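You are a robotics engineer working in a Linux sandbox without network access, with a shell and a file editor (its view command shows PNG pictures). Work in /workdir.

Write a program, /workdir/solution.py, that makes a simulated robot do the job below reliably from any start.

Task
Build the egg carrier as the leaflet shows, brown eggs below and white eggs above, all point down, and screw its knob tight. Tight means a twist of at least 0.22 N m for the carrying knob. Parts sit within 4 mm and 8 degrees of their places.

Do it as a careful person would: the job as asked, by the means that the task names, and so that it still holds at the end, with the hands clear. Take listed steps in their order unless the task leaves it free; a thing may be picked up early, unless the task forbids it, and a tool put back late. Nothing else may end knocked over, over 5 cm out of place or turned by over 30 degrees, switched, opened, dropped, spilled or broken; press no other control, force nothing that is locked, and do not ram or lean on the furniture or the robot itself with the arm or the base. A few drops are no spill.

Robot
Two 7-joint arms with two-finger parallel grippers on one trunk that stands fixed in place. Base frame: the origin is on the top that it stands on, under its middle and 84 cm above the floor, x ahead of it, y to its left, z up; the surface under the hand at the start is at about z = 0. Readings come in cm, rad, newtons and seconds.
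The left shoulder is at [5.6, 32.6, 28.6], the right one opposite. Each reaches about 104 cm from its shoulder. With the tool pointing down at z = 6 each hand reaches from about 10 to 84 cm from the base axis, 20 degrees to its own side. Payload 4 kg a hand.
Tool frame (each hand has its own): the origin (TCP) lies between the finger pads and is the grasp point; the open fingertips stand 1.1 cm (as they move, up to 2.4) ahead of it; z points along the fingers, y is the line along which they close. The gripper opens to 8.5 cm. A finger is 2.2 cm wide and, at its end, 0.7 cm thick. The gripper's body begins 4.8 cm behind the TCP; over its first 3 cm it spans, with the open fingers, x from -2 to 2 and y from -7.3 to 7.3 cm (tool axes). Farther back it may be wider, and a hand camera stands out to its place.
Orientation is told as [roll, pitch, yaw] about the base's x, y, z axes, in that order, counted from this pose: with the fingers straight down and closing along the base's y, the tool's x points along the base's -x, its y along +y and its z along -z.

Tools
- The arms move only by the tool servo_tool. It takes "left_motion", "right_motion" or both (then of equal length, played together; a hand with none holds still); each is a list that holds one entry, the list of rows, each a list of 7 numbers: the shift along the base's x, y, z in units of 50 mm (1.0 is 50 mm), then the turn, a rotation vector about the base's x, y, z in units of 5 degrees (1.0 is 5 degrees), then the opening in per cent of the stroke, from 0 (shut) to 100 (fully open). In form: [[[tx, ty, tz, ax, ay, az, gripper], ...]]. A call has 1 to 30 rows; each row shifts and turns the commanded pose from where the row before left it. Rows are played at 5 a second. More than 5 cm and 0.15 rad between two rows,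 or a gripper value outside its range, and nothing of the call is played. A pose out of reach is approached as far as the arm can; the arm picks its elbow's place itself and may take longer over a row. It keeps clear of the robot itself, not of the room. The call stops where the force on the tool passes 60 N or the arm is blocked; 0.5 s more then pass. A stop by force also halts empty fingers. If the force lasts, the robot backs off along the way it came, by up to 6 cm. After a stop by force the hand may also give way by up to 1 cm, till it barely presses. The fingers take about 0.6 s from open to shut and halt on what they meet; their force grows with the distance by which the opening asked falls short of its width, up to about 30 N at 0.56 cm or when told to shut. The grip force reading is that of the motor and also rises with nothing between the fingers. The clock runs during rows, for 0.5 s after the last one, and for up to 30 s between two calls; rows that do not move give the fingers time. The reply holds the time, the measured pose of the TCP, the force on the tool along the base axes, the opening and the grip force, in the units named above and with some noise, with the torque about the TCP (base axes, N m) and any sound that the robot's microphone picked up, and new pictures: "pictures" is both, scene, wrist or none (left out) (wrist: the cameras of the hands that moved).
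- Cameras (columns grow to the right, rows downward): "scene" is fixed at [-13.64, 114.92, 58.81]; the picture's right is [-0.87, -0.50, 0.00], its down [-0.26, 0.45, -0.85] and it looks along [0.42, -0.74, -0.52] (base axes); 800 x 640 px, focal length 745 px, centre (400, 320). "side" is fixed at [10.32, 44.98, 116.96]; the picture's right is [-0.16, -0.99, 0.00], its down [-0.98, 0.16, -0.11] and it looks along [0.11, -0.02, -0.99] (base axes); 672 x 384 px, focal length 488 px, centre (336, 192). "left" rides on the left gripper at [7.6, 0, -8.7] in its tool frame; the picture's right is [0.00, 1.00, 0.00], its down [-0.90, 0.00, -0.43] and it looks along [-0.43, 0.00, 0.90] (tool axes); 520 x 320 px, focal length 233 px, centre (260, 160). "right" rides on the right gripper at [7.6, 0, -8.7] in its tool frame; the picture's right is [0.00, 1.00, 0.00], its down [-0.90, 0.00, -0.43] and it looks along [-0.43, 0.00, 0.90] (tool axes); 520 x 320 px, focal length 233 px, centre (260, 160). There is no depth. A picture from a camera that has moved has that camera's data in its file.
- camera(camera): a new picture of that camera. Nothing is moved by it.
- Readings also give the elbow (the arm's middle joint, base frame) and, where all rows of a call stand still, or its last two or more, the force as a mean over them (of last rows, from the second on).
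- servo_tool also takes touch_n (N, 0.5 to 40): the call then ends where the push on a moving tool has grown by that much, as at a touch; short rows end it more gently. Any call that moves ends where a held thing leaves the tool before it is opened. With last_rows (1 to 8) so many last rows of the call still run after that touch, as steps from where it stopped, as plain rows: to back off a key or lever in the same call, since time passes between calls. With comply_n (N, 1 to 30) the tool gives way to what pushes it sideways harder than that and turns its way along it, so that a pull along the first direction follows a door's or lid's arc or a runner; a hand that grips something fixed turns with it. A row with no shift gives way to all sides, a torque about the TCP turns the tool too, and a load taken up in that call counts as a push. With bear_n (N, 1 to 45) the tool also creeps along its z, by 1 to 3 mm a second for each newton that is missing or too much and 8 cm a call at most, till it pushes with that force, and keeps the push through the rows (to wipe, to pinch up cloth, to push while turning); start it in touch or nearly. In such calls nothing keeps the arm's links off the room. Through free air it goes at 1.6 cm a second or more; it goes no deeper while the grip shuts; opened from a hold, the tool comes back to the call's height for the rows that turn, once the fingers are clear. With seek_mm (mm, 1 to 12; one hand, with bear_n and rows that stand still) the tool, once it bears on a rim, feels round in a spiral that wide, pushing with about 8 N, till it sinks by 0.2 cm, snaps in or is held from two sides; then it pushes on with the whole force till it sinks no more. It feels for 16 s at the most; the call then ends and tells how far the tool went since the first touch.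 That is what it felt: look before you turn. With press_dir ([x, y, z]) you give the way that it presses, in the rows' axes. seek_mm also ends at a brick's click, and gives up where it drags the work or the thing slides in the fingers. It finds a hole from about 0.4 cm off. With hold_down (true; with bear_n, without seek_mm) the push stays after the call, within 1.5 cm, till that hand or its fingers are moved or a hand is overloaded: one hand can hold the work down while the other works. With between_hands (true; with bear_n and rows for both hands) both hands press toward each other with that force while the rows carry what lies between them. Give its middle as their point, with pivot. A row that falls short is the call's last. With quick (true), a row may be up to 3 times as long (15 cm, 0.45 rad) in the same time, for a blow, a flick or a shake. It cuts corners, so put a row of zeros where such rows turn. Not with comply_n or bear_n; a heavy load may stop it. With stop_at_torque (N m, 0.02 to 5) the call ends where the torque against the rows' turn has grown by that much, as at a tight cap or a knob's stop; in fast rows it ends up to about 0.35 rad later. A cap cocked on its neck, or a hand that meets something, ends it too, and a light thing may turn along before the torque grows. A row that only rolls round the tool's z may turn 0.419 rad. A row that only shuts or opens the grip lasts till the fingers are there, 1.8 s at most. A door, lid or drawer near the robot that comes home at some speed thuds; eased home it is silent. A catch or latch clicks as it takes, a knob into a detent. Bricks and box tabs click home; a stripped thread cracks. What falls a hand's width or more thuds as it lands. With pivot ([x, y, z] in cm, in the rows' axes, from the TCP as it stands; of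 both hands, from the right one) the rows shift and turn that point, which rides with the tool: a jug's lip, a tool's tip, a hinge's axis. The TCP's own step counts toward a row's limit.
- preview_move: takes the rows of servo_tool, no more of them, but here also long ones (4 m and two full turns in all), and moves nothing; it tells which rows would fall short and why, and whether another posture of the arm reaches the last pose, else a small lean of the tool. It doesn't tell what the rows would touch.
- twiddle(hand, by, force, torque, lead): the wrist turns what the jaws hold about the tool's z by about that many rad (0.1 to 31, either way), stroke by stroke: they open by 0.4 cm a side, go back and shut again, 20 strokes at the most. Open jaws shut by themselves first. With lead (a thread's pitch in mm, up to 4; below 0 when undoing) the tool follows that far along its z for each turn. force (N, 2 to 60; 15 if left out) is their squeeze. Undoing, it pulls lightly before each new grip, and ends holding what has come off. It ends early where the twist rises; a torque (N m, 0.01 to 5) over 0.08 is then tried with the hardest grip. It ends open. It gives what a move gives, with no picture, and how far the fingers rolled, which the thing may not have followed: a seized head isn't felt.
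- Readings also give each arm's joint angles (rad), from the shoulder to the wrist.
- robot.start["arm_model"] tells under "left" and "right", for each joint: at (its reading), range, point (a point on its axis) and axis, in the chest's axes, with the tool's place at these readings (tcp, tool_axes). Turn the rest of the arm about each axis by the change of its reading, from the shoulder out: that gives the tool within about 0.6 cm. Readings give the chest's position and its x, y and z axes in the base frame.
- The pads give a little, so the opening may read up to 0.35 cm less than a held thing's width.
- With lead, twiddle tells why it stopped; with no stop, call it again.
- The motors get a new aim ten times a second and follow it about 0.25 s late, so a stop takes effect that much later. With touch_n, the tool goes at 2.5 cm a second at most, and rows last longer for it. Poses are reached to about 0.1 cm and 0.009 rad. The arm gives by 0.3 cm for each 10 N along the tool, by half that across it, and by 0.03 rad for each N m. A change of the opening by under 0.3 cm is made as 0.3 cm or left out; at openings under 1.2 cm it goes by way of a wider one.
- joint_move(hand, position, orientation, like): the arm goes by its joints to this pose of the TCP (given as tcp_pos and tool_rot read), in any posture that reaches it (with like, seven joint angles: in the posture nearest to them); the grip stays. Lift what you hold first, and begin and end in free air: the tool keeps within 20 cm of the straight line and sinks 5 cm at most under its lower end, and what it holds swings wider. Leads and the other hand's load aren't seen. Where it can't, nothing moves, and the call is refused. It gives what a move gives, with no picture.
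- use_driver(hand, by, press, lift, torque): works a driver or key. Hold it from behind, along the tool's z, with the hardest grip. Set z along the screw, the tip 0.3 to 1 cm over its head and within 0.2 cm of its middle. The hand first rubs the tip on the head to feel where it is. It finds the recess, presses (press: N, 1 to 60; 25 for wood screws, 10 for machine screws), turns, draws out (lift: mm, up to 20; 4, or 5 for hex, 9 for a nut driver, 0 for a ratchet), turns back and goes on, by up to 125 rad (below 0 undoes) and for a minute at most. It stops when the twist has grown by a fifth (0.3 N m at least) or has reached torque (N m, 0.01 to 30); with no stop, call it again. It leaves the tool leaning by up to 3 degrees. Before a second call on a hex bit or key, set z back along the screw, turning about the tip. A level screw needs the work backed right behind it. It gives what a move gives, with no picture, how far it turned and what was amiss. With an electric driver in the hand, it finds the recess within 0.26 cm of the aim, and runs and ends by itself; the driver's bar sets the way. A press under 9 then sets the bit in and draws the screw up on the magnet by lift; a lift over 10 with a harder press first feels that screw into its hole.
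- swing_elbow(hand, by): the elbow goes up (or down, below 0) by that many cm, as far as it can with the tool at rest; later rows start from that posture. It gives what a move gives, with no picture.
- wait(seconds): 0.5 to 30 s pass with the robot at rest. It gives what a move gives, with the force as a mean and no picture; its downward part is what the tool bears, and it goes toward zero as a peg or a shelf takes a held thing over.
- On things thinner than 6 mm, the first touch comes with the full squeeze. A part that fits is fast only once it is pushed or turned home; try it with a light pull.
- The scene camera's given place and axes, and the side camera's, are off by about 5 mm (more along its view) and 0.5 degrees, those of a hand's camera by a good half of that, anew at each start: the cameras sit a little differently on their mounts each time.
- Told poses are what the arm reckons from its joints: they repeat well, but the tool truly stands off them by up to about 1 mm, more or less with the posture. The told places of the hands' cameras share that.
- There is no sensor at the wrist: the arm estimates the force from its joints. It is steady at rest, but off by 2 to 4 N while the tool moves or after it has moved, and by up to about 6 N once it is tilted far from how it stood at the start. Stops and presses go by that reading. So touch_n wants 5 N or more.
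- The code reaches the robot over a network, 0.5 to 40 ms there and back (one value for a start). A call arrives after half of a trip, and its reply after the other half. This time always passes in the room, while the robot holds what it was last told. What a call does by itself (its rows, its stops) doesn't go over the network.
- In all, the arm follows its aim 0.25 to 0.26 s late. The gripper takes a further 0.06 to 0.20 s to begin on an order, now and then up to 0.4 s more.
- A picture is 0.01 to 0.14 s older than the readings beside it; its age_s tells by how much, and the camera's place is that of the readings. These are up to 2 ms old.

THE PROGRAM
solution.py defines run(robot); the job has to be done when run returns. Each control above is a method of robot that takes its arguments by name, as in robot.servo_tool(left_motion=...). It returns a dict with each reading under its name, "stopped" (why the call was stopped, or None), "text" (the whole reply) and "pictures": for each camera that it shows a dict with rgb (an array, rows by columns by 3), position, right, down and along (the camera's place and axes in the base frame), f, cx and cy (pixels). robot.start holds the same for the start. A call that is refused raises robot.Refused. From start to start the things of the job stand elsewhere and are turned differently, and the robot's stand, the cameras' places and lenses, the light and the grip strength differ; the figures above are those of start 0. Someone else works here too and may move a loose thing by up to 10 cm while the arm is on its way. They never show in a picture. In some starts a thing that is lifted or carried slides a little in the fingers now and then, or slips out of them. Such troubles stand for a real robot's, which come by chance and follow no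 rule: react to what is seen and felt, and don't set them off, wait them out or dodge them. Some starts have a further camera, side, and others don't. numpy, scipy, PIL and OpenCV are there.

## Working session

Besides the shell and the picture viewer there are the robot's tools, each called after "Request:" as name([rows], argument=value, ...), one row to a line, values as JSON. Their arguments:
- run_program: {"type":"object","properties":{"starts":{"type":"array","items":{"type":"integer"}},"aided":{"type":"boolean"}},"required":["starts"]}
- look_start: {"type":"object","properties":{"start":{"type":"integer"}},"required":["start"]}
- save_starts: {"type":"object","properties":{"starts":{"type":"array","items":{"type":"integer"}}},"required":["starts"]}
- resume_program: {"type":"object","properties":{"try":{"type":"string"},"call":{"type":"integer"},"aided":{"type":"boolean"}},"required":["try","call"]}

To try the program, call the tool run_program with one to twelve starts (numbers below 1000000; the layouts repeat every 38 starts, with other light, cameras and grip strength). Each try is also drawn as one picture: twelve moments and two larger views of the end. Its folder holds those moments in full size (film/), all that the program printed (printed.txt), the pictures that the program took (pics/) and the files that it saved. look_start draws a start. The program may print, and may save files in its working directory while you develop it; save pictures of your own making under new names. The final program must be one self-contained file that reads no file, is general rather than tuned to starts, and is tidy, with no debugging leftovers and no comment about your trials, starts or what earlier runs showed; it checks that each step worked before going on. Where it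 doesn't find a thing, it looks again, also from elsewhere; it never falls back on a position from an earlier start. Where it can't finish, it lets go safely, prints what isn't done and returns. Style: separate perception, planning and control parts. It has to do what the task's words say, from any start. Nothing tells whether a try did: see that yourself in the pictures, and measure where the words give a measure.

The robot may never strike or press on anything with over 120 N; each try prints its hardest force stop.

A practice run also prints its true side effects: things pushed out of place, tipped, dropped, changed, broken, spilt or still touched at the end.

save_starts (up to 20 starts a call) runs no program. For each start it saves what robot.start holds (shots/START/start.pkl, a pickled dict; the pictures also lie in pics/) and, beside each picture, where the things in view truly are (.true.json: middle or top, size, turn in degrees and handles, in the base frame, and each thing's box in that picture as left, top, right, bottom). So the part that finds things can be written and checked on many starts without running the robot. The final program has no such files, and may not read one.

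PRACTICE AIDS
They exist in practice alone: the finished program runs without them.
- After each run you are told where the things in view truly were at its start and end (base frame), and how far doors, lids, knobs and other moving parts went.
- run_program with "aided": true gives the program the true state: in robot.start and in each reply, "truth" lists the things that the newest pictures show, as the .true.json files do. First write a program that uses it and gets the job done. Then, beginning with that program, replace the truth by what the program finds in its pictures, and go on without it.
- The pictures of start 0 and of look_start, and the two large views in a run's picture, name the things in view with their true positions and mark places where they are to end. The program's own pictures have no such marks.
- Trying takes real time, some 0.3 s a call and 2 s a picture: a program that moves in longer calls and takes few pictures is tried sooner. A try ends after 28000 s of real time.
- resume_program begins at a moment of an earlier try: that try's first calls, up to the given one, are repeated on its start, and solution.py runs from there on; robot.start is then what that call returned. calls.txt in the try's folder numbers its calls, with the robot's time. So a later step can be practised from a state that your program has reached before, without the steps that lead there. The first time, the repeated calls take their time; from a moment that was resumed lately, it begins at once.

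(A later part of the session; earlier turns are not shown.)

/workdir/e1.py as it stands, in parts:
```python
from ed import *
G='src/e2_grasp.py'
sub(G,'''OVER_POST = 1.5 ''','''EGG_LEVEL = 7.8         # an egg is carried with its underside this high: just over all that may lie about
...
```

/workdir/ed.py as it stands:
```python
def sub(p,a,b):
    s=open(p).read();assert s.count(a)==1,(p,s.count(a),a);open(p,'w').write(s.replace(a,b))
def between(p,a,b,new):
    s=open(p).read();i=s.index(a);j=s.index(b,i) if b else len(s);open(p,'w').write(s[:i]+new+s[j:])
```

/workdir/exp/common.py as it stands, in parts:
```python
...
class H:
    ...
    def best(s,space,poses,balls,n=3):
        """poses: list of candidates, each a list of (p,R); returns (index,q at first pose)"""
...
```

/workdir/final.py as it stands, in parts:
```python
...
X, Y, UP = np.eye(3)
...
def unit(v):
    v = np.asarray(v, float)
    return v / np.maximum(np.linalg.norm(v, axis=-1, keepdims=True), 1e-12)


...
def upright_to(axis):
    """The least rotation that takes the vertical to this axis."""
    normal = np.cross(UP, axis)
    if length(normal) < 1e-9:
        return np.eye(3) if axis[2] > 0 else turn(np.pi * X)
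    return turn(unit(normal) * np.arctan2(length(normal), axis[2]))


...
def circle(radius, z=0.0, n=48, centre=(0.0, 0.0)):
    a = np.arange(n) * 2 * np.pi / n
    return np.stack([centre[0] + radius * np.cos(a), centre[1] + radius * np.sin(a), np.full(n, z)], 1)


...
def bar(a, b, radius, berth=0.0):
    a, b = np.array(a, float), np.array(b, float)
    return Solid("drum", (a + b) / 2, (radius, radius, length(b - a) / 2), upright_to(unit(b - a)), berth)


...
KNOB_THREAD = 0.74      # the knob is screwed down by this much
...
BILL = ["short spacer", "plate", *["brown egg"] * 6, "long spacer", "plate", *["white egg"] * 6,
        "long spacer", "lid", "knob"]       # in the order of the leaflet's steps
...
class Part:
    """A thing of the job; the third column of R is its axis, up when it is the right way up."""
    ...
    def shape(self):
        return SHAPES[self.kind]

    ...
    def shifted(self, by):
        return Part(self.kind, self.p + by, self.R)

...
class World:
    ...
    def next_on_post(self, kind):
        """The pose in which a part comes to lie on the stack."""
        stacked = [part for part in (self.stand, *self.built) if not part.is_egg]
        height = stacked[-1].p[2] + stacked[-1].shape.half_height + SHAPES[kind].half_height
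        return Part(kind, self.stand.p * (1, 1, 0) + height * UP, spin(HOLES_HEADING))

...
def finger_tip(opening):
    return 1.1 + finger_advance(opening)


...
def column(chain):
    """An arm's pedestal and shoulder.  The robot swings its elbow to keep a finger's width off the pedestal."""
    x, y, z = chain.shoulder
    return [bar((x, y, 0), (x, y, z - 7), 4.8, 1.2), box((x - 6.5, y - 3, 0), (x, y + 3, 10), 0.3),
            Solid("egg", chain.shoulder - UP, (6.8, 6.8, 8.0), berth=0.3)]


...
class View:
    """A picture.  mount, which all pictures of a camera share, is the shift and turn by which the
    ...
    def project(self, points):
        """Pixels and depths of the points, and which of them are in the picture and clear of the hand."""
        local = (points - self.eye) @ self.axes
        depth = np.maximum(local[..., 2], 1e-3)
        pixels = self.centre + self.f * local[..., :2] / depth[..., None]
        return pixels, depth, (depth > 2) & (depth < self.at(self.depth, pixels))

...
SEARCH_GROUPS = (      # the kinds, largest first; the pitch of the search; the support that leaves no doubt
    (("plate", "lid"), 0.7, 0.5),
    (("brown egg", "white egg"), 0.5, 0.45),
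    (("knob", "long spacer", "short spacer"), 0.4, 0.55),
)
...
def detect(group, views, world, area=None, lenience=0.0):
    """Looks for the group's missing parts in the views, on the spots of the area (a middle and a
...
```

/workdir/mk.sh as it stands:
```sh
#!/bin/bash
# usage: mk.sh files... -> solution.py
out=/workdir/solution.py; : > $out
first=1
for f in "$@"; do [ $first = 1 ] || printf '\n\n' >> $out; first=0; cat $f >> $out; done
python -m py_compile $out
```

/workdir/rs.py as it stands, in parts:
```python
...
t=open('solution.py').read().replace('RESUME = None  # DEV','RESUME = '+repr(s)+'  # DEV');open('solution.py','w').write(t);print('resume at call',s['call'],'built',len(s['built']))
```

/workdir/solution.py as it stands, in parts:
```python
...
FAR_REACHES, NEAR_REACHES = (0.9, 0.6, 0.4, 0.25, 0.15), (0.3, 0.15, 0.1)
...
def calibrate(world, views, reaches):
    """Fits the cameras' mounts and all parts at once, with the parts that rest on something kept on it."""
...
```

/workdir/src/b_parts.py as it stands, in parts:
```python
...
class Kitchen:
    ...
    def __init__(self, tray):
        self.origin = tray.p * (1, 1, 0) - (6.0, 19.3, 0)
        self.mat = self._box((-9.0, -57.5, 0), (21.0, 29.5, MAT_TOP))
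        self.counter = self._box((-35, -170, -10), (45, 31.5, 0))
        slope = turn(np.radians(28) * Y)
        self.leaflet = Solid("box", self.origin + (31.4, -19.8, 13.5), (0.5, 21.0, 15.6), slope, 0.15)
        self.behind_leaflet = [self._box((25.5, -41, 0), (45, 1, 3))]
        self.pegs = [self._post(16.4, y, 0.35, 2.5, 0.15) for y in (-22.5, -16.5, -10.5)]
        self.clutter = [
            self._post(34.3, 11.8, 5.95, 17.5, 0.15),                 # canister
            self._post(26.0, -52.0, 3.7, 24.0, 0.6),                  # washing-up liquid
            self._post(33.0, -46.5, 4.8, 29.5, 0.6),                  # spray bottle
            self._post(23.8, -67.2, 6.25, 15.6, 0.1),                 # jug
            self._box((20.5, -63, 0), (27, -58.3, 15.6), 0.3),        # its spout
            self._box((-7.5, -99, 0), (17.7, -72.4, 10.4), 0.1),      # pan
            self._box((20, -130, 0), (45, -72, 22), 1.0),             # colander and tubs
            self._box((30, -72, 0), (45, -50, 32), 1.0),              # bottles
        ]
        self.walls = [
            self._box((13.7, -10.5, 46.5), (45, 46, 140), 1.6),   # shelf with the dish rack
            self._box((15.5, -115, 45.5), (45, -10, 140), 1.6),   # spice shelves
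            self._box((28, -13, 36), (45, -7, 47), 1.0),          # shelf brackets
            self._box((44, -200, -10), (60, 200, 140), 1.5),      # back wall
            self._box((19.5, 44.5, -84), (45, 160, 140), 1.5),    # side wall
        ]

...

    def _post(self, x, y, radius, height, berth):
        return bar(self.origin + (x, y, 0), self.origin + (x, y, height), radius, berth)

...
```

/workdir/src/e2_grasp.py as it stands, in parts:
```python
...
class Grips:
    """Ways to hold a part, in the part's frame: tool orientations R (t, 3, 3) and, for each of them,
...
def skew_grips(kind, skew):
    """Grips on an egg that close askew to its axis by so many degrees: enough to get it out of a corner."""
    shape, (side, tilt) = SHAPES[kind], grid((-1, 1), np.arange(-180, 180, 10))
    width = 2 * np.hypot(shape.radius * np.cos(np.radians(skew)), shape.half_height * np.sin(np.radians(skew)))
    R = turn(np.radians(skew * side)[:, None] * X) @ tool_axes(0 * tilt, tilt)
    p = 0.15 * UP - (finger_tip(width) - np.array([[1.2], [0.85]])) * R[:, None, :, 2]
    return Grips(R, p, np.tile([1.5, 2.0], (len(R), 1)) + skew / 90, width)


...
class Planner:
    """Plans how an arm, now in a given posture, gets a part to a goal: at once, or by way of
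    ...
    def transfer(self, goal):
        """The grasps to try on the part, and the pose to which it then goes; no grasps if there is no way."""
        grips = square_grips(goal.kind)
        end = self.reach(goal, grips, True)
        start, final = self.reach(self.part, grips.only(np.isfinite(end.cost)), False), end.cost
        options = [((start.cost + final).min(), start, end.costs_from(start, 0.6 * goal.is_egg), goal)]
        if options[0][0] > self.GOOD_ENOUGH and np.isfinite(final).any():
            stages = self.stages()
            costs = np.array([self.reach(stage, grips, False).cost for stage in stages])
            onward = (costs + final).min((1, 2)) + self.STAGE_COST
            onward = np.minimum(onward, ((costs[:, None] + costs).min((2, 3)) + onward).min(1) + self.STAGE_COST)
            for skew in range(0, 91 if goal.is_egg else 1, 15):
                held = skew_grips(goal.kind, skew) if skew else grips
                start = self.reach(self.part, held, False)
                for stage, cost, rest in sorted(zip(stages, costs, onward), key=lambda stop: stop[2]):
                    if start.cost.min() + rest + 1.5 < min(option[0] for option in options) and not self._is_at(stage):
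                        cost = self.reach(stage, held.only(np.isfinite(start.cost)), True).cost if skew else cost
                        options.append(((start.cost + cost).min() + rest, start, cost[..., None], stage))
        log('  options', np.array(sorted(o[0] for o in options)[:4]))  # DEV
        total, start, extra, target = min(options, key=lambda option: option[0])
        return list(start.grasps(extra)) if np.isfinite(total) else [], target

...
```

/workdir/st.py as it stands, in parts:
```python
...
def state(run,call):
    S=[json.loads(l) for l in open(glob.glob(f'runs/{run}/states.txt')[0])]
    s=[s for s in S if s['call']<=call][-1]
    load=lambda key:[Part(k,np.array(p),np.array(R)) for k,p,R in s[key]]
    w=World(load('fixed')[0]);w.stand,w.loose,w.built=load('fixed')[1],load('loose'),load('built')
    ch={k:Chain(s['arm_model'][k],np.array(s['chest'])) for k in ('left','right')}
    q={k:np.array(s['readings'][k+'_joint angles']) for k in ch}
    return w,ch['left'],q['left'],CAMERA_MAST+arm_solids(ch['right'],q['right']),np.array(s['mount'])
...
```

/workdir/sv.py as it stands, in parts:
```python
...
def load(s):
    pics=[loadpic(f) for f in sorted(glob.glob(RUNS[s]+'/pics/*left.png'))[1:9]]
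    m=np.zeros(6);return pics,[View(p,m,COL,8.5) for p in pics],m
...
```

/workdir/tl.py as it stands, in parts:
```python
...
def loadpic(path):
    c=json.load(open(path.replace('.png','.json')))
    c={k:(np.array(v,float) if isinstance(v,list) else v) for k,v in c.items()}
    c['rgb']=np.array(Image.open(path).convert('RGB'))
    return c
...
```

View /workdir/view/a.png

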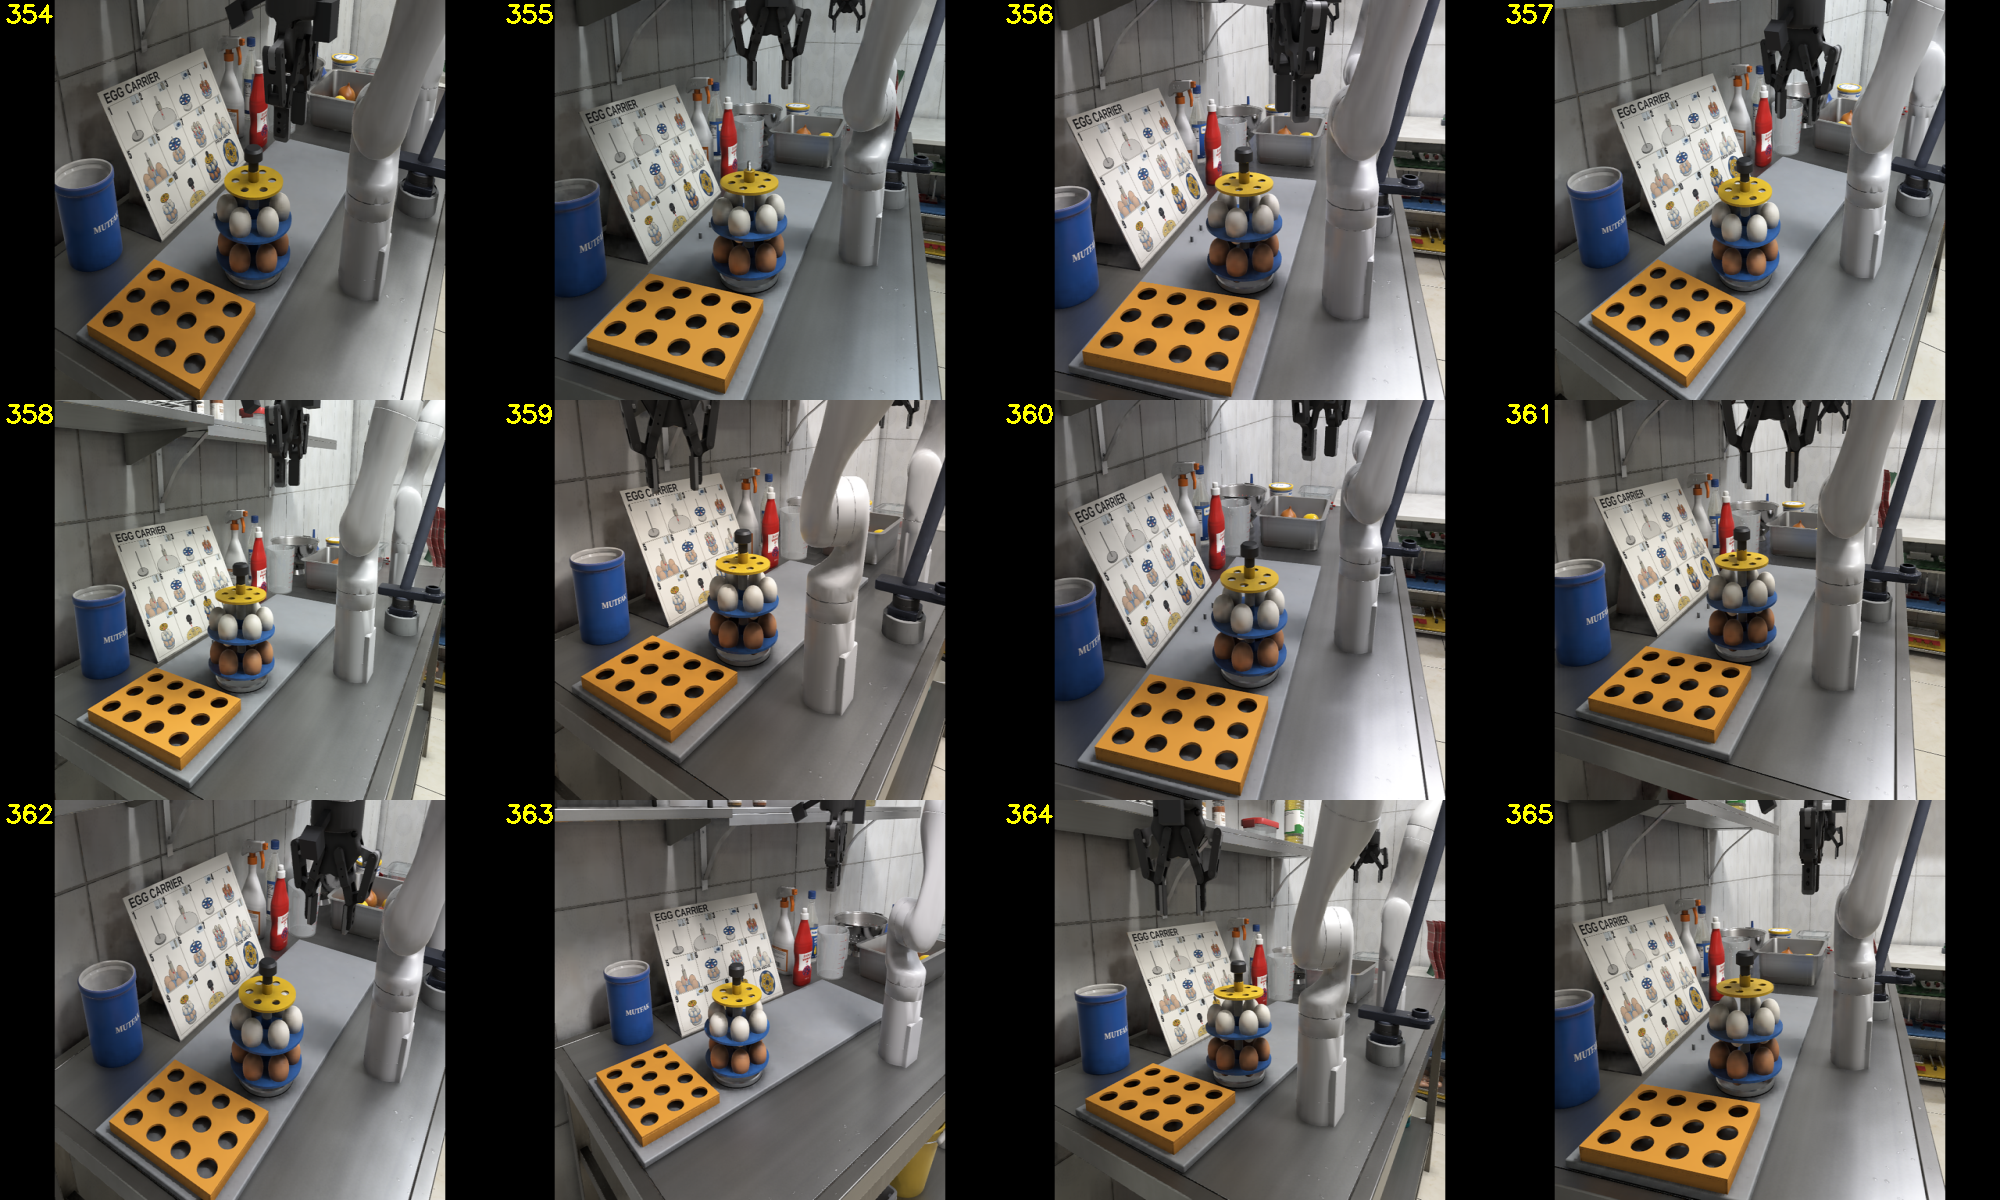

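```bash
cd /workdir && grep -v '# DEV' src/b_parts.py | sed -n 1,150p; grep -v '# DEV' src/d3_track.py; ls -d runs/0*_start{13,51,89,127,165,203,241,279,317} 2>/dev/null; cat sv.py
```

```text
# =============================================================================
# Models: the parts and the kitchen
# =============================================================================

@dataclass(frozen=True, eq=False)
class Solid:
    """A box, drum or egg-like ellipsoid, with the berth that the robot gives it."""
    form: str
    p: np.ndarray
    half: tuple
    R: np.ndarray = field(default_factory=lambda: np.eye(3))
    berth: float = 0.0

    def distance(self, points):
        local, half = (points - self.p) @ self.R, np.array(self.half)
        if self.form == "egg":
            scaled = length(local / half)
            return scaled * (scaled - 1) / np.maximum(length(local / half ** 2), 1e-9)
        if self.form == "drum":
            out = np.stack([length(local[..., :2]) - half[0], np.abs(local[..., 2]) - half[2]], -1)
        else:
            out = np.abs(local) - half
        return length(np.maximum(out, 0)) + np.minimum(out.max(-1), 0)

    def chord(self, points, eye):
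        """How much of the line from each point to the eye runs inside."""
        start, way = (points - self.p) @ self.R / self.half, (eye - points) @ self.R / self.half
        enter, leave = 0.0, 1.0
        for axes in {"box": ([0], [1], [2]), "drum": ([0, 1], [2]), "egg": ([0, 1, 2],)}[self.form]:
            a = (way[..., axes] ** 2).sum(-1) + 1e-12
            b = (start[..., axes] * way[..., axes]).sum(-1)
            root = np.sqrt(np.maximum(b * b - a * ((start[..., axes] ** 2).sum(-1) - 1), 0))
            enter, leave = np.maximum(enter, (-b - root) / a), np.minimum(leave, (root - b) / a)
        return np.maximum(leave - enter, 0) * length(eye - points)


def box(low, high, berth=0.0):
    low, high = np.array(low, float), np.array(high, float)
    return Solid("box", (low + high) / 2, tuple((high - low) / 2), berth=berth)


def bar(a, b, radius, berth=0.0):
    a, b = np.array(a, float), np.array(b, float)
    return Solid("drum", (a + b) / 2, (radius, radius, length(b - a) / 2), upright_to(unit(b - a)), berth)


@dataclass(frozen=True)
class Shape:
    """A round part: its profile (radius, height above its middle) from the underside round to
    the top, the width and the stretch of its axis at which it is gripped, and the ring of six
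    holes that it may have."""
    profile: tuple
    grip: tuple = ()
    hole_ring: float = 0.0
    hole_radius: float = 0.0

    @cached_property
    def drums(self):
        """Radius, bottom and top of the drums that enclose it."""
        return [(max(r, s), a, b) for (r, a), (s, b) in zip(self.profile, self.profile[1:]) if b > a]

    @cached_property
    def radius(self):
        return max(r for r, _ in self.profile)

    @cached_property
    def half_height(self):
        return -min(z for _, z in self.profile)


def egg_shape(radius=2.14, half=2.85, taper=0.105):
    t = np.linspace(0, np.pi, 61)
    return Shape(tuple(zip(radius * np.sin(t) * (1 - taper * np.cos(t)), -half * np.cos(t))), (2 * radius, 0.3, 0.3))


def bored(*outside):
    """The profile of a part that slides on the post."""
    low, high = outside[0][1], outside[-1][1]
    return (BORE, low + 0.3), (BORE, low), *outside, (BORE, high), (BORE, high - 0.3)


BORE, POST_RADIUS, POST_LENGTH = 0.5, 0.45, 18.4
SHAPES = {
    "brown egg": egg_shape(),
    "white egg": egg_shape(),
    "short spacer": Shape(bored((1.0, -1.0), (1.0, 1.0)), (2.0, -1.0, 1.0)),
    "long spacer": Shape(bored((1.0, -2.1), (1.0, 2.1)), (2.0, -2.1, 2.1)),
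    "plate": Shape(bored((7.8, -1.1), (7.8, -0.75), (1.1, -0.75), (1.1, 1.1)), (2.2, -0.75, 1.1), 5.3, 1.85),
    "lid": Shape(bored((5.8, -1.1), (5.8, -0.75), (1.1, -0.75), (1.1, 1.1)), (2.2, -0.75, 1.1), 3.6, 0.8),
    "knob": Shape(((0.45, -1.5), (0.45, -1.8), (0.95, -1.8), (0.95, -0.3), (1.8, 0.0), (1.8, 1.4), (1.4, 1.8),
                   (0, 1.8)), (3.6, 0.0, 1.4)),
    "stand": Shape(((0, -0.6), (6.0, -0.6), (6.0, 0.6), (POST_RADIUS, 0.6), (POST_RADIUS, 17.2),
                    (0.4, 17.2), (0.4, 0.6 + POST_LENGTH), (0, 0.6 + POST_LENGTH))),
    "tray": Shape(((0, -1.0), (15.3, -1.0))),
}
TRAY_HALF = (12.2, 9.2, 1.0)
TRAY_HOLES = np.array([(x, y, 1.0) for x in (-9, -3, 3, 9) for y in (-6, 0, 6)], float)
EGG_WAIST = 0.3         # the widest ring lies this far above an egg's middle
EGG_SEAT = 1.2          # an egg's middle above the hole that it sits in
EGG_SWIVEL = -0.45      # and the point of its axis about which it can swivel there
EGG_LYING = 80          # degrees by which a lying egg leans
KNOB_THREAD = 0.74      # the knob is screwed down by this much
UPPER_EGGS_TOP = 13.5   # above the middle of the stand's foot
MAT_TOP = 1.4
LOW_LAYER = 7.5         # no loose part reaches higher
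HOLES_HEADING = 90      # the leaflet has a hole of each plate and of the lid in this direction
BILL = ["short spacer", "plate", *["brown egg"] * 6, "long spacer", "plate", *["white egg"] * 6,
        "long spacer", "lid", "knob"]       # in the order of the leaflet's steps


@dataclass(eq=False)
class Part:
    """A thing of the job; the third column of R is its axis, up when it is the right way up."""
    kind: str
    p: np.ndarray
    R: np.ndarray = field(default_factory=lambda: np.eye(3))

    @property
    def shape(self):
        return SHAPES[self.kind]

    @property
    def axis(self):
        return self.R[:, 2]

    @property
    def lean(self):
        return angle(self.axis, UP)

    @property
    def is_egg(self):
        return self.kind.endswith("egg")

    @property
    def is_spacer(self):
        return self.kind.endswith("spacer")

    @property
    def hole_turn(self):
        """By how many degrees its holes stand off the leaflet's direction."""
        return (np.degrees(np.arctan2(self.R[1, 0], self.R[0, 0])) - HOLES_HEADING + 30) % 60 - 30

    def at(self, local):
        return self.p + np.asarray(local, float) @ self.R.T

    def moved(self, p, R):
        """This part, given in the frame p, R, as seen from the base."""
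        return Part(self.kind, p + R @ self.p, R @ self.R)

    def seen_from(self, p, R):
# =============================================================================
# Perception: keeping track of known parts
# =============================================================================

TRACKING_REACHES = (0.5, 0.3, 0.15, 0.1)
THERE, LIKELY, GONE = 0.42, 0.3, 0.2    # presences: a part is seen, may well be there, or is missing
TOLERANCE, TOLERANCE_DEGREES = 0.4, 8.0


def presence(part, views, room, blur=0.5):
    """From 0 to 1: how much of the outline that should be in sight is there.  One half if little should."""
    agreed, count = total_tally(part, views, room, blur).sum(-1)
    return (agreed + 2) / (count + 4)


def alike(part, other, shift=0.55, degrees=12):
    """Whether two poses differ by no more than a single picture may err."""
    return length(part.p - other.p) < shift and angle(part.axis, other.axis) < degrees


def blended(known, seen):
    """The known pose, moved a little toward one from a single picture, which errs more."""
    return known.shifted(0.3 * (seen.p - known.p))


def locate(part, view, room, world):
    """The part, with what a single picture adds to its known pose; None if it isn't there."""
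    start, spread = settled(part, world, 3) or (part, FREE_SPREAD)
    seen = fit(start, np.minimum(spread, (0.4, 0.4, 0.04, 0.03, 0.03, 0.15)), [view], room, TRACKING_REACHES)
    if presence(seen, [view], room) <= THERE:
        return None
    return blended(part, seen) if alike(part, seen) else seen


def group_rooms(group, solids):
    """What may hide each part of a group: the solids, and the rest of the group."""
    return [Obstacles(solids + [s for other in group if other is not part for s in other.solids()]) for part in group]


def group_presence(group, views, solids):
    rooms = group_rooms(group, solids)
    agreed, count = sum(total_tally(part, views, room) for part, room in zip(group, rooms)).sum(-1)
    return (agreed + 2) / (count + 4)


def slid(group, views, solids):
    """The tray or the stand and its riders, moved a little as one to where the views show them; None if they don't."""
    spread = np.array([0.3, 0.3, 1e-3, 1e-4, 1e-4, 0.02 if group[0].kind == "tray" else 1e-4])
    seen = adjust(group, [spread], views, group_rooms(group, solids), TRACKING_REACHES)
    return seen if group_presence(seen, views, solids) > THERE else None


def moved_away(group, views, solids):
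    """As slid, for a group that may be a hand's width away.  Its uppermost wide part gives it away."""
    lead = [part for part in group if part.shape.radius > 5][-1]
    found = best_place(lead.kind, views, Obstacles(solids), patch(lead.p - lead.drop() * UP, 11, 0.7))
    return found and slid([part.shifted((found.p - lead.p) * (1, 1, 0)) for part in group], views, solids)


def squeezed(held, square):
    """A part, given in the tool frame, after the fingers have centred it and, if so, set it square."""
    if square:
        across = unit(held.axis * (1, 0, 1))
        held = Part(held.kind, held.p, held.R @ upright_to(across @ held.R))
    return held.shifted(-held.p[1] * Y)


def in_hand(held, p, R, view, room):
    """How the picture shows a held part to lie in the fingers of a tool at p, R; None if it doesn't.
    A small part shows its lean and its distance poorly, so only a clear change counts for it."""
    part, closing = held.moved(p, R), R @ Y
    along = unit(part.axis - (part.axis @ closing) * closing + 1e-3 * R[:, 2])
    frame = np.stack([np.cross(closing, along), closing, along], 1)
    vague = not part.shape.hole_ring
    turning = np.array([0.3, 0.06, 0.3, 0.1 if part.is_egg else 0.02, 0.15, 0.3])
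    sliding = turning * (1, 1, 1, 0.01, 0.01, 0.01) if vague else turning

    def fitted(start, spread, reaches=FAR_REACHES):
        return adjust([start], [spread], [view], [room], reaches, frame=frame)[0]

    def cost(pose):
        return misfit(pose, [view], room) + 0.002 * angle(pose.axis, part.axis)

    seen = kept = fitted(part, sliding, NEAR_REACHES)
    if cost(kept) > 0.35:
        pads = p + R @ (0, 0, 1.2)
        slides = [fitted(part.shifted(-by * UP), sliding) for by in (0.6, 1.2)]
        swings = [fitted(part.turned(turn(by * closing), pads), turning) for by in (0, -0.25, 0.25, -0.6, 0.6)]
        seen = min([kept] + slides + swings, key=cost)
    if presence(seen, [view], room) < LIKELY:
        return None
    slight = alike(part, seen, 1.0, 25) if part.is_spacer else alike(part, seen, 0.65, 7)
    if vague and cost(kept) - cost(seen) < (0.32 if slight else 0.12):
        seen = blended(part, kept)
    return seen.seen_from(p, R)


def turn_on_post(parts, views, rooms):
    """By how many degrees the first part, with the others on it, has turned round the post."""
    spread = np.array([0.04, 0.04, 0.05, 0.04, 0.04, 0.25])
    fits = [adjust([part.turned(spin(start), parts[0].p) for part in parts], [spread], views, rooms, FAR_REACHES)
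            for start in (0, -18, 18)]
    misfits = [np.mean([misfit(part, views, room) for part, room in zip(poses, rooms)]) for poses in fits]
    best = fits[np.argmin(misfits + np.array([0, 0.03, 0.03]))][0]
    return (best.hole_turn - parts[0].hole_turn + 30) % 60 - 30


def in_holes(tier, views, rooms):
    """The eggs of a full plate as the views show them, each swivelled in its hole; None where none sits."""
    seats = adjust(tier, [np.array([0.2, 0.2, 0.1, 0.04, 0.04, 0.25])], views, rooms, TRACKING_REACHES)
    eggs, swivel = [], np.array([0.008, 0.008, 0.2, 0.2, 0.2, 1e-3])
    for seat, room in zip(seats[1:], rooms[1:]):
        egg, = adjust([Part(seat.kind, seat.p)], [swivel], views, [room], NEAR_REACHES + (0.1,), pivot=EGG_SWIVEL)
        eggs.append(egg if presence(egg, views, room) > THERE else None)
    return eggs


def as_built(goal, views, room):
    """The part as the views show it in or near its place in the carrier, or None if it isn't there."""
    spread = np.array([0.25, 0.25, 0.3, 0.2, 0.2, 0.2] if goal.is_egg else [0.05, 0.05, 0.3, 0.04, 0.04, 0.2])
    seen = fit(goal, spread, views, room, TRACKING_REACHES)
    return seen if presence(seen, views, room) > THERE else None


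def sits_well(seen, goal, share):
    """Whether a part, if it was seen at all, uses no more than this share of the tolerance of its place."""
    if seen is None:
        return False
    askew = max(seen.lean, abs(seen.hole_turn) if goal.shape.hole_ring else 0)
    return length(seen.p - goal.p) < share * TOLERANCE and askew < share * TOLERANCE_DEGREES
runs/024_start203
runs/025_start241
runs/030_start317
from dev import *
RUNS={10:'runs/013_start10',**{s:f'runs/014_start{s}' for s in (40,41,45,47,50,58,63,65,67)}}
COL=[bar((5.6,32.6,0),(5.6,32.6,30),5.5)]
def load(s):
    pics=[loadpic(f) for f in sorted(glob.glob(RUNS[s]+'/pics/*left.png'))[1:9]]
    m=np.zeros(6);return pics,[View(p,m,COL,8.5) for p in pics],m
def true_parts(s):
    out=[]
    for t in truth(s%38):
        k=t['name'].replace('egg plate','plate');y,ti=np.radians(t['yaw']),np.radians(t['tilt'])
        out.append(Part(k,np.array(t['centre'],float),spin(t['yaw'])@turn(ti*X) if k!='plate' or ti>0.01 else spin(t['yaw'])))
    return out
def true_world(s):
    o=offs(s%38);w=World(Part('tray',np.array([33,70.8+o,2.4])));w.stand=Part('stand',np.array([27,51.5+o,2.]))
    w.loose=[p for p in true_parts(s) if p.lean<3];return w
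def calibrated(s):
    pics,views,m=load(s);w=true_world(s);ps=[w.tray]+w.loose
    sp=[np.array([.3,.3,.02,.002,.002,.02])]*len(ps)
    new=adjust(ps,sp,views,[w.room(p) for p in ps],(.6,.4,.25,.15,.15),[m])
    off=np.mean([b.p-a.p for a,b in zip(ps,new)],0)
    for a,b in zip(ps,new): a.p,a.R=b.p,b.R
    return pics,views,m,w,off
```

```bash
cd /workdir && cat > t96.py <<'E'
from st import *
import pickle
np.set_printoptions(precision=2,suppress=True,linewidth=220)
S=[json.loads(l) for l in open('runs/030_start317/states.txt')]
w,ch,q,fx,m=state('030_start317',S[-1]['call']);print(len(w.built),[(p.kind,p.p,p.lean) for p in w.loose],w.kitchen.origin)
w0=state('030_start317',S[0]['call'])[0];print([(p.kind,p.p,p.lean) for p in w0.loose if p.kind=='knob'])
w.loose=[];w.built=w.built[:len(BILL)-1]
views=[View(loadpic(f'runs/034_start355/pics/{n}_left.png'),np.zeros(6),fx+column(ch),4.9) for n in (921,928,936,944,955,959)]
old=[p for p in w0.loose if p.kind=='knob'][0]
detect([g for g in SEARCH_GROUPS if 'knob' in g[0]][0],views,w,(old.p,8.0),lenience=0.1)
print([(p.kind,p.p,p.axis,p.lean) for p in w.loose])
k=w.loose[0];print(k.p-w.kitchen.origin)
pickle.dump((k.p,k.R),open('t96.pkl','wb'))
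# overlay the jug's model
ims=[]
o=w.kitchen.origin
for n,v in zip((921,928,936,944,955,959),views):
    im=np.ascontiguousarray(loadpic(f'runs/034_start355/pics/{n}_left.png')['rgb'][...,::-1])
    for r,z,c in ((6.25,15.6,(0,0,255)),(4.5,0,(0,255,0)),(5.4,7.8,(255,0,0))):
        P=o+circle(r,z,60,(23.8,-67.2));uv=v.project(P)[0]
        for u in uv:
            if np.all(np.abs(u)<2000): cv2.circle(im,(int(u[0]),int(u[1])),1,c,-1)
    ims.append(im)
cv2.imwrite('view/a.png',np.vstack([np.hstack(ims[:3]),np.hstack(ims[3:])]))
E
python t96.py
```

```text
18 [] [26.8  50.99  0.  ]
[('knob', array([ 41.47, -16.66,   1.79]), np.float64(179.95733382061042))]
[('knob', array([ 42.8 , -12.24,   1.76]), array([ 0.04, -1.  , -0.  ]), np.float64(90.0091529583956))]
[ 16.01 -63.23   1.76]
```

View /workdir/view/a.png

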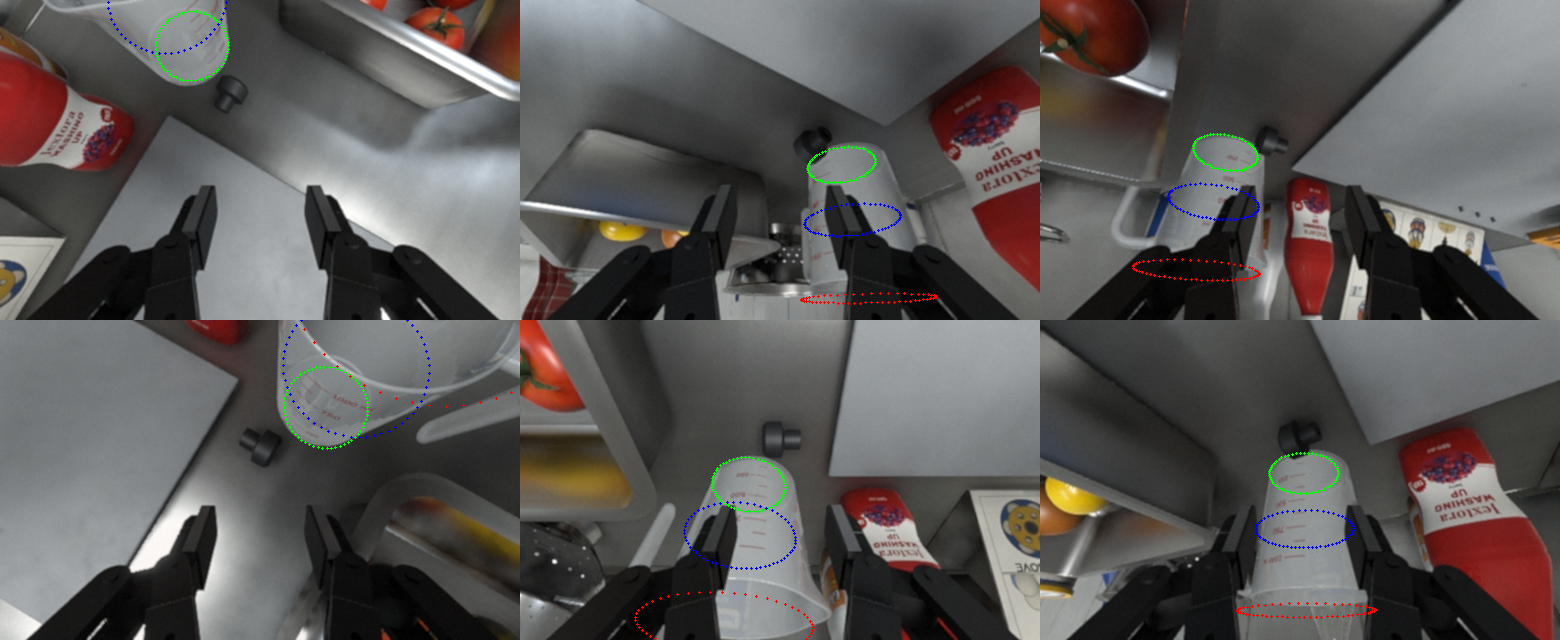

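```bash
cd /workdir && python - <<'E'
from ed import sub
sub('src/e2_grasp.py','''    """Grips on an egg that close askew to its axis by so many degrees: enough to get it out of a corner."""''','''    """Grips that close askew to a part's axis by so many degrees: enough to get it out of a corner."""''')
sub('src/e2_grasp.py','''    p = 0.15 * UP - (finger_tip(width) - np.array([[1.2], [0.85]])) * R[:, None, :, 2]
    return Grips(R, p, np.tile([1.5, 2.0], (len(R), 1)) + skew / 90, width)''','''    depths = np.array([[1.2], [0.85]]) if shape.radius > 1.5 else np.array([[0.7], [0.45]])
    p = 0.15 * UP * kind.endswith("egg") - (finger_tip(width) - depths) * R[:, None, :, 2]
    return Grips(R, p, np.tile([1.5, 2.0], (len(R), 1)) + skew / 90, width)''')
sub('src/e2_grasp.py','''            for skew in range(0, 91 if goal.is_egg else 1, 15):
''','''            for skew in range(0, 91, 15 if goal.is_egg else 90):
                if skew and not goal.is_egg and any(np.isfinite(option[0]) for option in options):
                    break
''')
sub('src/d3_track.py','''    """A part, given in the tool frame, after the fingers have centred it and, if so, set it square."""
    if square:
        across = unit(held.axis * (1, 0, 1))
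        held = Part(held.kind, held.p, held.R @ upright_to(across @ held.R))''','''    """A part, given in the tool frame, after the fingers have centred it and, if so, set it square:
    across the line along which they close or, held by its ends, along it."""
    if square:
        axis = unit(held.axis * (Y if abs(held.axis[1]) > 0.7 else X + UP))
        held = Part(held.kind, held.p, held.R @ upright_to(axis @ held.R))''')
E
./mk.sh src/*.py; cat > t97.py <<'E'
from st import *
import pickle,time
np.set_printoptions(precision=2,suppress=True,linewidth=220)
G=Planner.transfer.__globals__;best=[]
G['log']=lambda *a:best.append(a[1][0]) if 'options' in a[0] else None
S=[json.loads(l) for l in open('runs/030_start317/states.txt')]
w,ch,q,fx,m=state('030_start317',S[-1]['call'])
p,R=pickle.load(open('t96.pkl','rb'));k=Part('knob',p,R);w.loose=[k]
goal=w.next_on_post('knob').shifted(KNOB_THREAD*UP)
for taper in (0,1):
    if taper:
        K=w.kitchen;K.clutter[3:4]=[bar(K.origin+(23.8,-67.2,a),K.origin+(23.8,-67.2,b),r,0.1) for r,a,b in((5.4,0,5),(5.85,5,10),(6.25,10,15.6))]
    t0=time.time();gs,t=Planner(w,ch,q,fx,k).transfer(goal)
    print(taper,len(gs),t.p,t.lean,best[-1],f'{time.time()-t0:.1f}s')
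    for g in gs: print('   ',g.p,g.R[:,2],g.R[:,1],g.width,g.q)
E
python t97.py; cat rs.py
```

```text
0 4 [31.8  -0.51  3.2 ] 89.99999999999999 17.36721338057002 17.7s
    [ 41.48 -12.29   2.38] [ 0.91  0.03 -0.42] [ 0.04 -1.   -0.  ] 3.6 [ 1.09  1.04 -0.51  1.76  1.71  1.5  -2.67]
    [ 41.48 -12.29   2.38] [ 0.91  0.03 -0.42] [ 0.04 -1.   -0.  ] 3.6 [ 1.09  1.04 -0.51  1.76  1.71  1.5  -2.67]
    [ 41.48 -12.29   2.38] [ 0.91  0.03 -0.42] [ 0.04 -1.   -0.  ] 3.6 [ 1.09  1.04 -0.51  1.76  1.71  1.5  -2.67]
    [ 41.48 -12.29   2.38] [ 0.91  0.03 -0.42] [ 0.04 -1.   -0.  ] 3.6 [ 1.09  1.04 -0.51  1.76  1.71  1.5  -2.67]
1 4 [31.8  -0.51  3.2 ] 89.99999999999999 13.014090494712386 23.4s
    [ 42.07 -12.26   3.03] [ 0.5   0.02 -0.87] [-0.04  1.    0.  ] 3.6 [ 0.78  0.82 -0.61  1.61  1.18  1.04  1.14]
    [ 42.07 -12.26   3.03] [ 0.5   0.02 -0.87] [-0.04  1.    0.  ] 3.6 [ 0.78  0.82 -0.61  1.61  1.18  1.04  1.14]
    [ 42.07 -12.26   3.03] [ 0.5   0.02 -0.87] [-0.04  1.    0.  ] 3.6 [ 0.78  0.82 -0.61  1.61  1.18  1.04  1.14]
    [ 42.07 -12.26   3.03] [ 0.5   0.02 -0.87] [-0.04  1.    0.  ] 3.6 [ 0.78  0.82 -0.61  1.61  1.18  1.04  1.14]
"""rs.py RUN CALL: builds solution.py so that it resumes from the checkpoint of that call"""
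import sys,json,subprocess,glob
subprocess.run('./mk.sh src/*.py',shell=True)
S=[json.loads(l) for l in open(glob.glob(f'runs/{sys.argv[1]}/states.txt')[0])]
s=[s for s in S if s['call']<=int(sys.argv[2])][-1]
t=open('solution.py').read().replace('RESUME = None  # DEV','RESUME = '+repr(s)+'  # DEV');open('solution.py','w').write(t);print('resume at call',s['call'],'built',len(s['built']))
```

```bash
cd /workdir && python - <<'E'
from ed import sub
sub('src/e2_grasp.py','''            for skew in range(0, 91, 15 if goal.is_egg else 90):
                if skew and not goal.is_egg and any(np.isfinite(option[0]) for option in options):
                    break
''','''            for skew in (0,) if goal.shape.hole_ring else range(0, 91, 15 if goal.is_egg else 90):
                if skew and not goal.is_egg and any(np.isfinite(option[0]) for option in options):
                    break       # a spacer or the knob is taken by its ends only as a last resort
''')
sub('src/b_parts.py','''            self._post(23.8, -67.2, 6.25, 15.6, 0.1),                 # jug
''','''            self._post(23.8, -67.2, 5.4, 5.0, 0.1),                   # jug, which widens upward
            self._post(23.8, -67.2, 5.85, 10.0, 0.1, 5.0),
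            self._post(23.8, -67.2, 6.25, 15.6, 0.1, 10.0),
''')
sub('src/b_parts.py','''    def _post(self, x, y, radius, height, berth):
        return bar(self.origin + (x, y, 0), self.origin + (x, y, height), radius, berth)''','''    def _post(self, x, y, radius, top, berth, bottom=0.0):
        return bar(self.origin + (x, y, bottom), self.origin + (x, y, top), radius, berth)''')
E
grep -n '# DEV' src/i_job.py | cut -c1-420; cat src/a_log.py; sed -n 850,861p runs/034_start355/calls.txt
```

```text
20:        if RESUME: restore(self)  # DEV
21:        else:  # DEV
22:            self.scout.survey()  # DEV
25:            if RESUME and resumed_past(self, kind): continue  # DEV
34:        self.rig.look_round(self.world.built[-3:], 26, 2)  # DEV
35:        for part in self.world.built: as_built(part, self.rig.views, self.rig.room(part))  # DEV
44:                log('== CLEAR WAY', tell(part))  # DEV
48:                    log('  LOST', loss.place)  # DEV
62:                log('  FAULT', egg.p, seen and tell(seen))  # DEV
76:        log('== TURN BACK', tier[0].hole_turn)  # DEV
92:                log('  LOST knob')  # DEV
103:            log('== PLACE', goal.kind, goal.p); checkpoint(self)  # DEV
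108:                log('  LOST', loss.place)  # DEV
140:        log('  take', tell(part), len(grasps), 'to', 'goal' if target is goal else tell(target))  # DEV
180:    if RESUME: robot.start.setdefault('arm_model', RESUME['arm_model']); robot.start.setdefault('chest position', RESUME['chest']); [robot.start.setdefault(k, v) for k, v in RESUME['readings'].items()]  # DEV
185:        import traceback; traceback.print_exc()  # DEV
import time, resource  # DEV
np.set_printoptions(precision=2, suppress=True, linewidth=200)  # DEV
CLOCK, TRUTH = [0.0, 0, 0], []  # DEV
def log(*a): print(f'[{CLOCK[1]} p{CLOCK[2]} t{CLOCK[0]:.0f} c{time.process_time():.0f} m{resource.getrusage(0).ru_maxrss // 1000}]', *[round(float(x), 2) if isinstance(x, (float, np.floating)) else x for x in a], file=open('log.txt', 'a'))  # DEV
def tell(part):  # DEV
    near = [t for t in TRUTH if part.kind.split()[-1] in t['name'] and length(part.p - t['centre']) < 3]  # DEV
    t = min(near, key=lambda t: length(part.p - t['centre']), default=None)  # DEV
    yaw = f" yaw {np.degrees(np.arctan2(part.R[1, 0], part.R[0, 0])) % 60:.1f}" if part.shape.hole_ring else ''  # DEV
    return f"{part.kind} {part.p} lean {part.lean:.1f}{yaw}" + (f" (err {part.p - t['centre']} true {t['tilt']}" + (f" yaw {t['yaw'] % 60:.1f})" if yaw else ')') if t else '')  # DEV
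import json  # DEV
RESUME = None  # DEV
def checkpoint(job):  # DEV
    w, rig, dump = job.world, job.rig, lambda ps: [(p.kind, p.p.tolist(), p.R.tolist()) for p in ps]  # DEV
    readings = {f'{a.side}_{k}': v for a in (rig.arm, rig.idle) for k, v in (('joint angles', a.q.tolist()), ('tcp_pos', a.p.tolist()), ('gripper_width', a.width), ('torque', [0, 0, 0]), ('tool_rot', Rotation.from_matrix(a.R @ TOOL_DOWN).as_euler('xyz').tolist()))}  # DEV
    print(json.dumps(dict(call=CLOCK[1], fixed=dump([w.tray, w.stand]), loose=dump(w.loose), built=dump(w.built), mount=rig.arm.mount.tolist(), arm_model=rig.robot.start['arm_model'], chest=rig.robot.start['chest position'], readings=dict(readings, time_s=CLOCK[0])), default=lambda a: a.tolist()), file=open('states.txt', 'a'))  # DEV
def restore(job):  # DEV
    load = lambda key: [Part(k, np.array(p), np.array(R)) for k, p, R in RESUME[key]]  # DEV
    job.rig.world = w = World(load('fixed')[0]); w.stand, w.loose, w.built = load('fixed')[1], load('loose'), load('built')  # DEV
    job.rig.arm.mount[:] = RESUME['mount']; CLOCK[1] = RESUME['call']; RESUME['step'] = 0  # DEV
def resumed_past(job, kind):  # DEV
    RESUME['step'] += 6 if kind.endswith('egg') else 1  # DEV
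    return RESUME['step'] <= len(RESUME['built'])  # DEV
PRESS = ['']  # DEV
def extras(reply):  # DEV
    lines = [l for l in reply.get('text', '').split('\n') if l and not l.startswith(('left', 'right', 'time_s', 'chest', 'stopped', 'stops so', 'fingers rolled', 'strokes'))]  # DEV
    press = [l for l in lines if l.startswith('hardest')]  # DEV
    if press and press[0] != PRESS[0]: PRESS[0] = press[0]; log('  !!PRESS', press[0])  # DEV
    if [l for l in lines if l not in press]: log('  !!TEXT', ' '.join(l for l in lines if l not in press)[:200])  # DEV
850 1471.3 s servo_tool
851 1475.7 s servo_tool
852 1475.7 s camera
853 1477.3 s servo_tool
854 1478.7 s servo_tool
855 1479.8 s servo_tool
856 1480.7 s servo_tool
857 1483.0 s joint_move
858 1484.5 s joint_move
859 1486.0 s joint_move
860 1486.0 s camera
861 1488.1 s joint_move
```

```bash
cd /workdir && ./mk.sh src/*.py && cat > t98.py <<'E'
from st import *
import pickle,subprocess
np.set_printoptions(precision=3,suppress=True,linewidth=220)
S=[json.loads(l) for l in open('runs/030_start317/states.txt')]
w0,ch,q,fx,_=state('030_start317',S[0]['call']);m=np.zeros(6)
fs=sorted(glob.glob('runs/034_start355/pics/*_left.png'),key=lambda f:int(os.path.basename(f).split('_')[0]))[1:11]
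views=[View(loadpic(f),m,fx+column(ch),8.5) for f in fs]
for r in (FAR_REACHES,(0.4,0.25,0.15),(0.4,0.25,0.15)): calibrate(w0,views,r);print(m*(1,1,1,57,57,57),w0.stand.p,w0.tray.p)
s=S[-1];p,R=pickle.load(open('t96.pkl','rb'))
d=w0.stand.p-np.array(s['fixed'][1][1]);print(d)
s['fixed']=[(x.kind,x.p.tolist(),x.R.tolist()) for x in (w0.tray,w0.stand)]
s['built']=[(k,(np.array(a)+d).tolist(),b) for k,a,b in s['built']]
s['loose']=[('knob',p.tolist(),R.tolist())];s['mount']=m.tolist();s['call']=902
t=open('solution.py').read().replace('RESUME = None  # DEV','RESUME = '+repr(s)+'  # DEV');open('solution.py','w').write(t)
print(s['readings'])
E
python t98.py
```

```text
[-0.064  0.174  0.123 -0.043  0.113 -0.022] [26.973 51.31   2.009] [33.093 70.65   2.447]
[-0.064  0.174  0.113 -0.049  0.113 -0.019] [26.972 51.298  2.017] [33.086 70.649  2.471]
[-0.066  0.174  0.108 -0.054  0.114 -0.016] [26.971 51.29   2.023] [33.085 70.65   2.487]
[-0.037 -0.124  0.024]
{'left_joint angles': [0.112, -0.098, 0.038, 2.201, 0.579, 1.152, 1.222], 'left_tcp_pos': [28.92, 46.68, 27.64], 'left_gripper_width': 4.95, 'left_torque': [0, 0, 0], 'left_tool_rot': [-1.1102230246251565e-16, -0.5219999999999998, 1.5740000000000003], 'right_joint angles': [0.309, -0.269, 0.956, 1.724, 0.218, 1.573, 2.199], 'right_tcp_pos': [21.96, -55.05, 38.61], 'right_gripper_width': 8.51, 'right_torque': [0, 0, 0], 'right_tool_rot': [0.0030000000000001137, 0.0, -1.5739999999999998], 'time_s': 1590.0}
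```

Request:
resume_program(try="034_start355", call=902)

```text
start 355: the program ran to its end; ended at 1975 s after 114 calls; force stops 0; side effects: none; picture: runs/035_start355/film.png
truly, at the start (base frame, cm): short spacer middle [46.3, 23.6, 2.4], turned -17.0 degrees; egg plate middle [28.8, 21.6, 2.5], turned 96.0 degrees; brown egg middle [24.0, 76.8, 4.6], turned -90.0 degrees; brown egg middle [24.0, 70.8, 4.6], turned -90.0 degrees; brown egg middle [24.0, 64.8, 4.6], turned -90.0 degrees; brown egg middle [30.0, 76.8, 4.6], turned -90.0 degrees; brown egg middle [30.0, 70.8, 4.6], turned -90.0 degrees; brown egg middle [30.0, 64.8, 4.6], turned -90.0 degrees; long spacer middle [47.7, 2.0, 3.5], turned -42.0 degrees; egg plate middle [25.9, -5.5, 2.5], turned -168.0 degrees; white egg middle [36.0, 76.8, 4.6], turned -90.0 degrees; white egg middle [36.0, 70.8, 4.6], turned -90.0 degrees; white egg middle [24.0, 35.6, 4.2], turned -168.0 degrees; white egg middle [42.0, 76.8, 4.6], turned -90.0 degrees; white egg middle [38.3, 39.3, 4.2], turned 118.0 degrees; white egg middle [46.3, 37.6, 4.2], turned 12.0 degrees
truly, at the end (base frame, cm): short spacer middle [27.0, 51.4, 3.6], turned -125.0 degrees; egg plate middle [27.0, 51.4, 5.7], turned 149.0 degrees; brown egg middle [26.9, 46.1, 6.1], turned 95.0 degrees; brown egg middle [27.2, 56.7, 6.0], turned -81.0 degrees; brown egg middle [31.6, 48.7, 6.0], turned -133.0 degrees; brown egg middle [22.5, 54.2, 6.0], turned -178.0 degrees; brown egg middle [31.7, 54.0, 6.1], turned -134.0 degrees; brown egg middle [22.4, 48.9, 6.0], turned -141.0 degrees; long spacer middle [26.9, 51.5, 15.3], turned -67.0 degrees; egg plate middle [27.0, 51.4, 12.1], turned -91.0 degrees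; white egg middle [22.5, 54.1, 12.4], turned 160.0 degrees; white egg middle [26.9, 46.1, 12.5], turned 26.0 degrees; white egg middle [22.4, 48.8, 12.4], turned 18.0 degrees; white egg middle [31.6, 48.7, 12.4], turned 47.0 degrees; white egg middle [31.7, 54.0, 12.4], turned 153.0 degrees; white egg middle [27.1, 56.7, 12.4], turned 10.0 degrees
```

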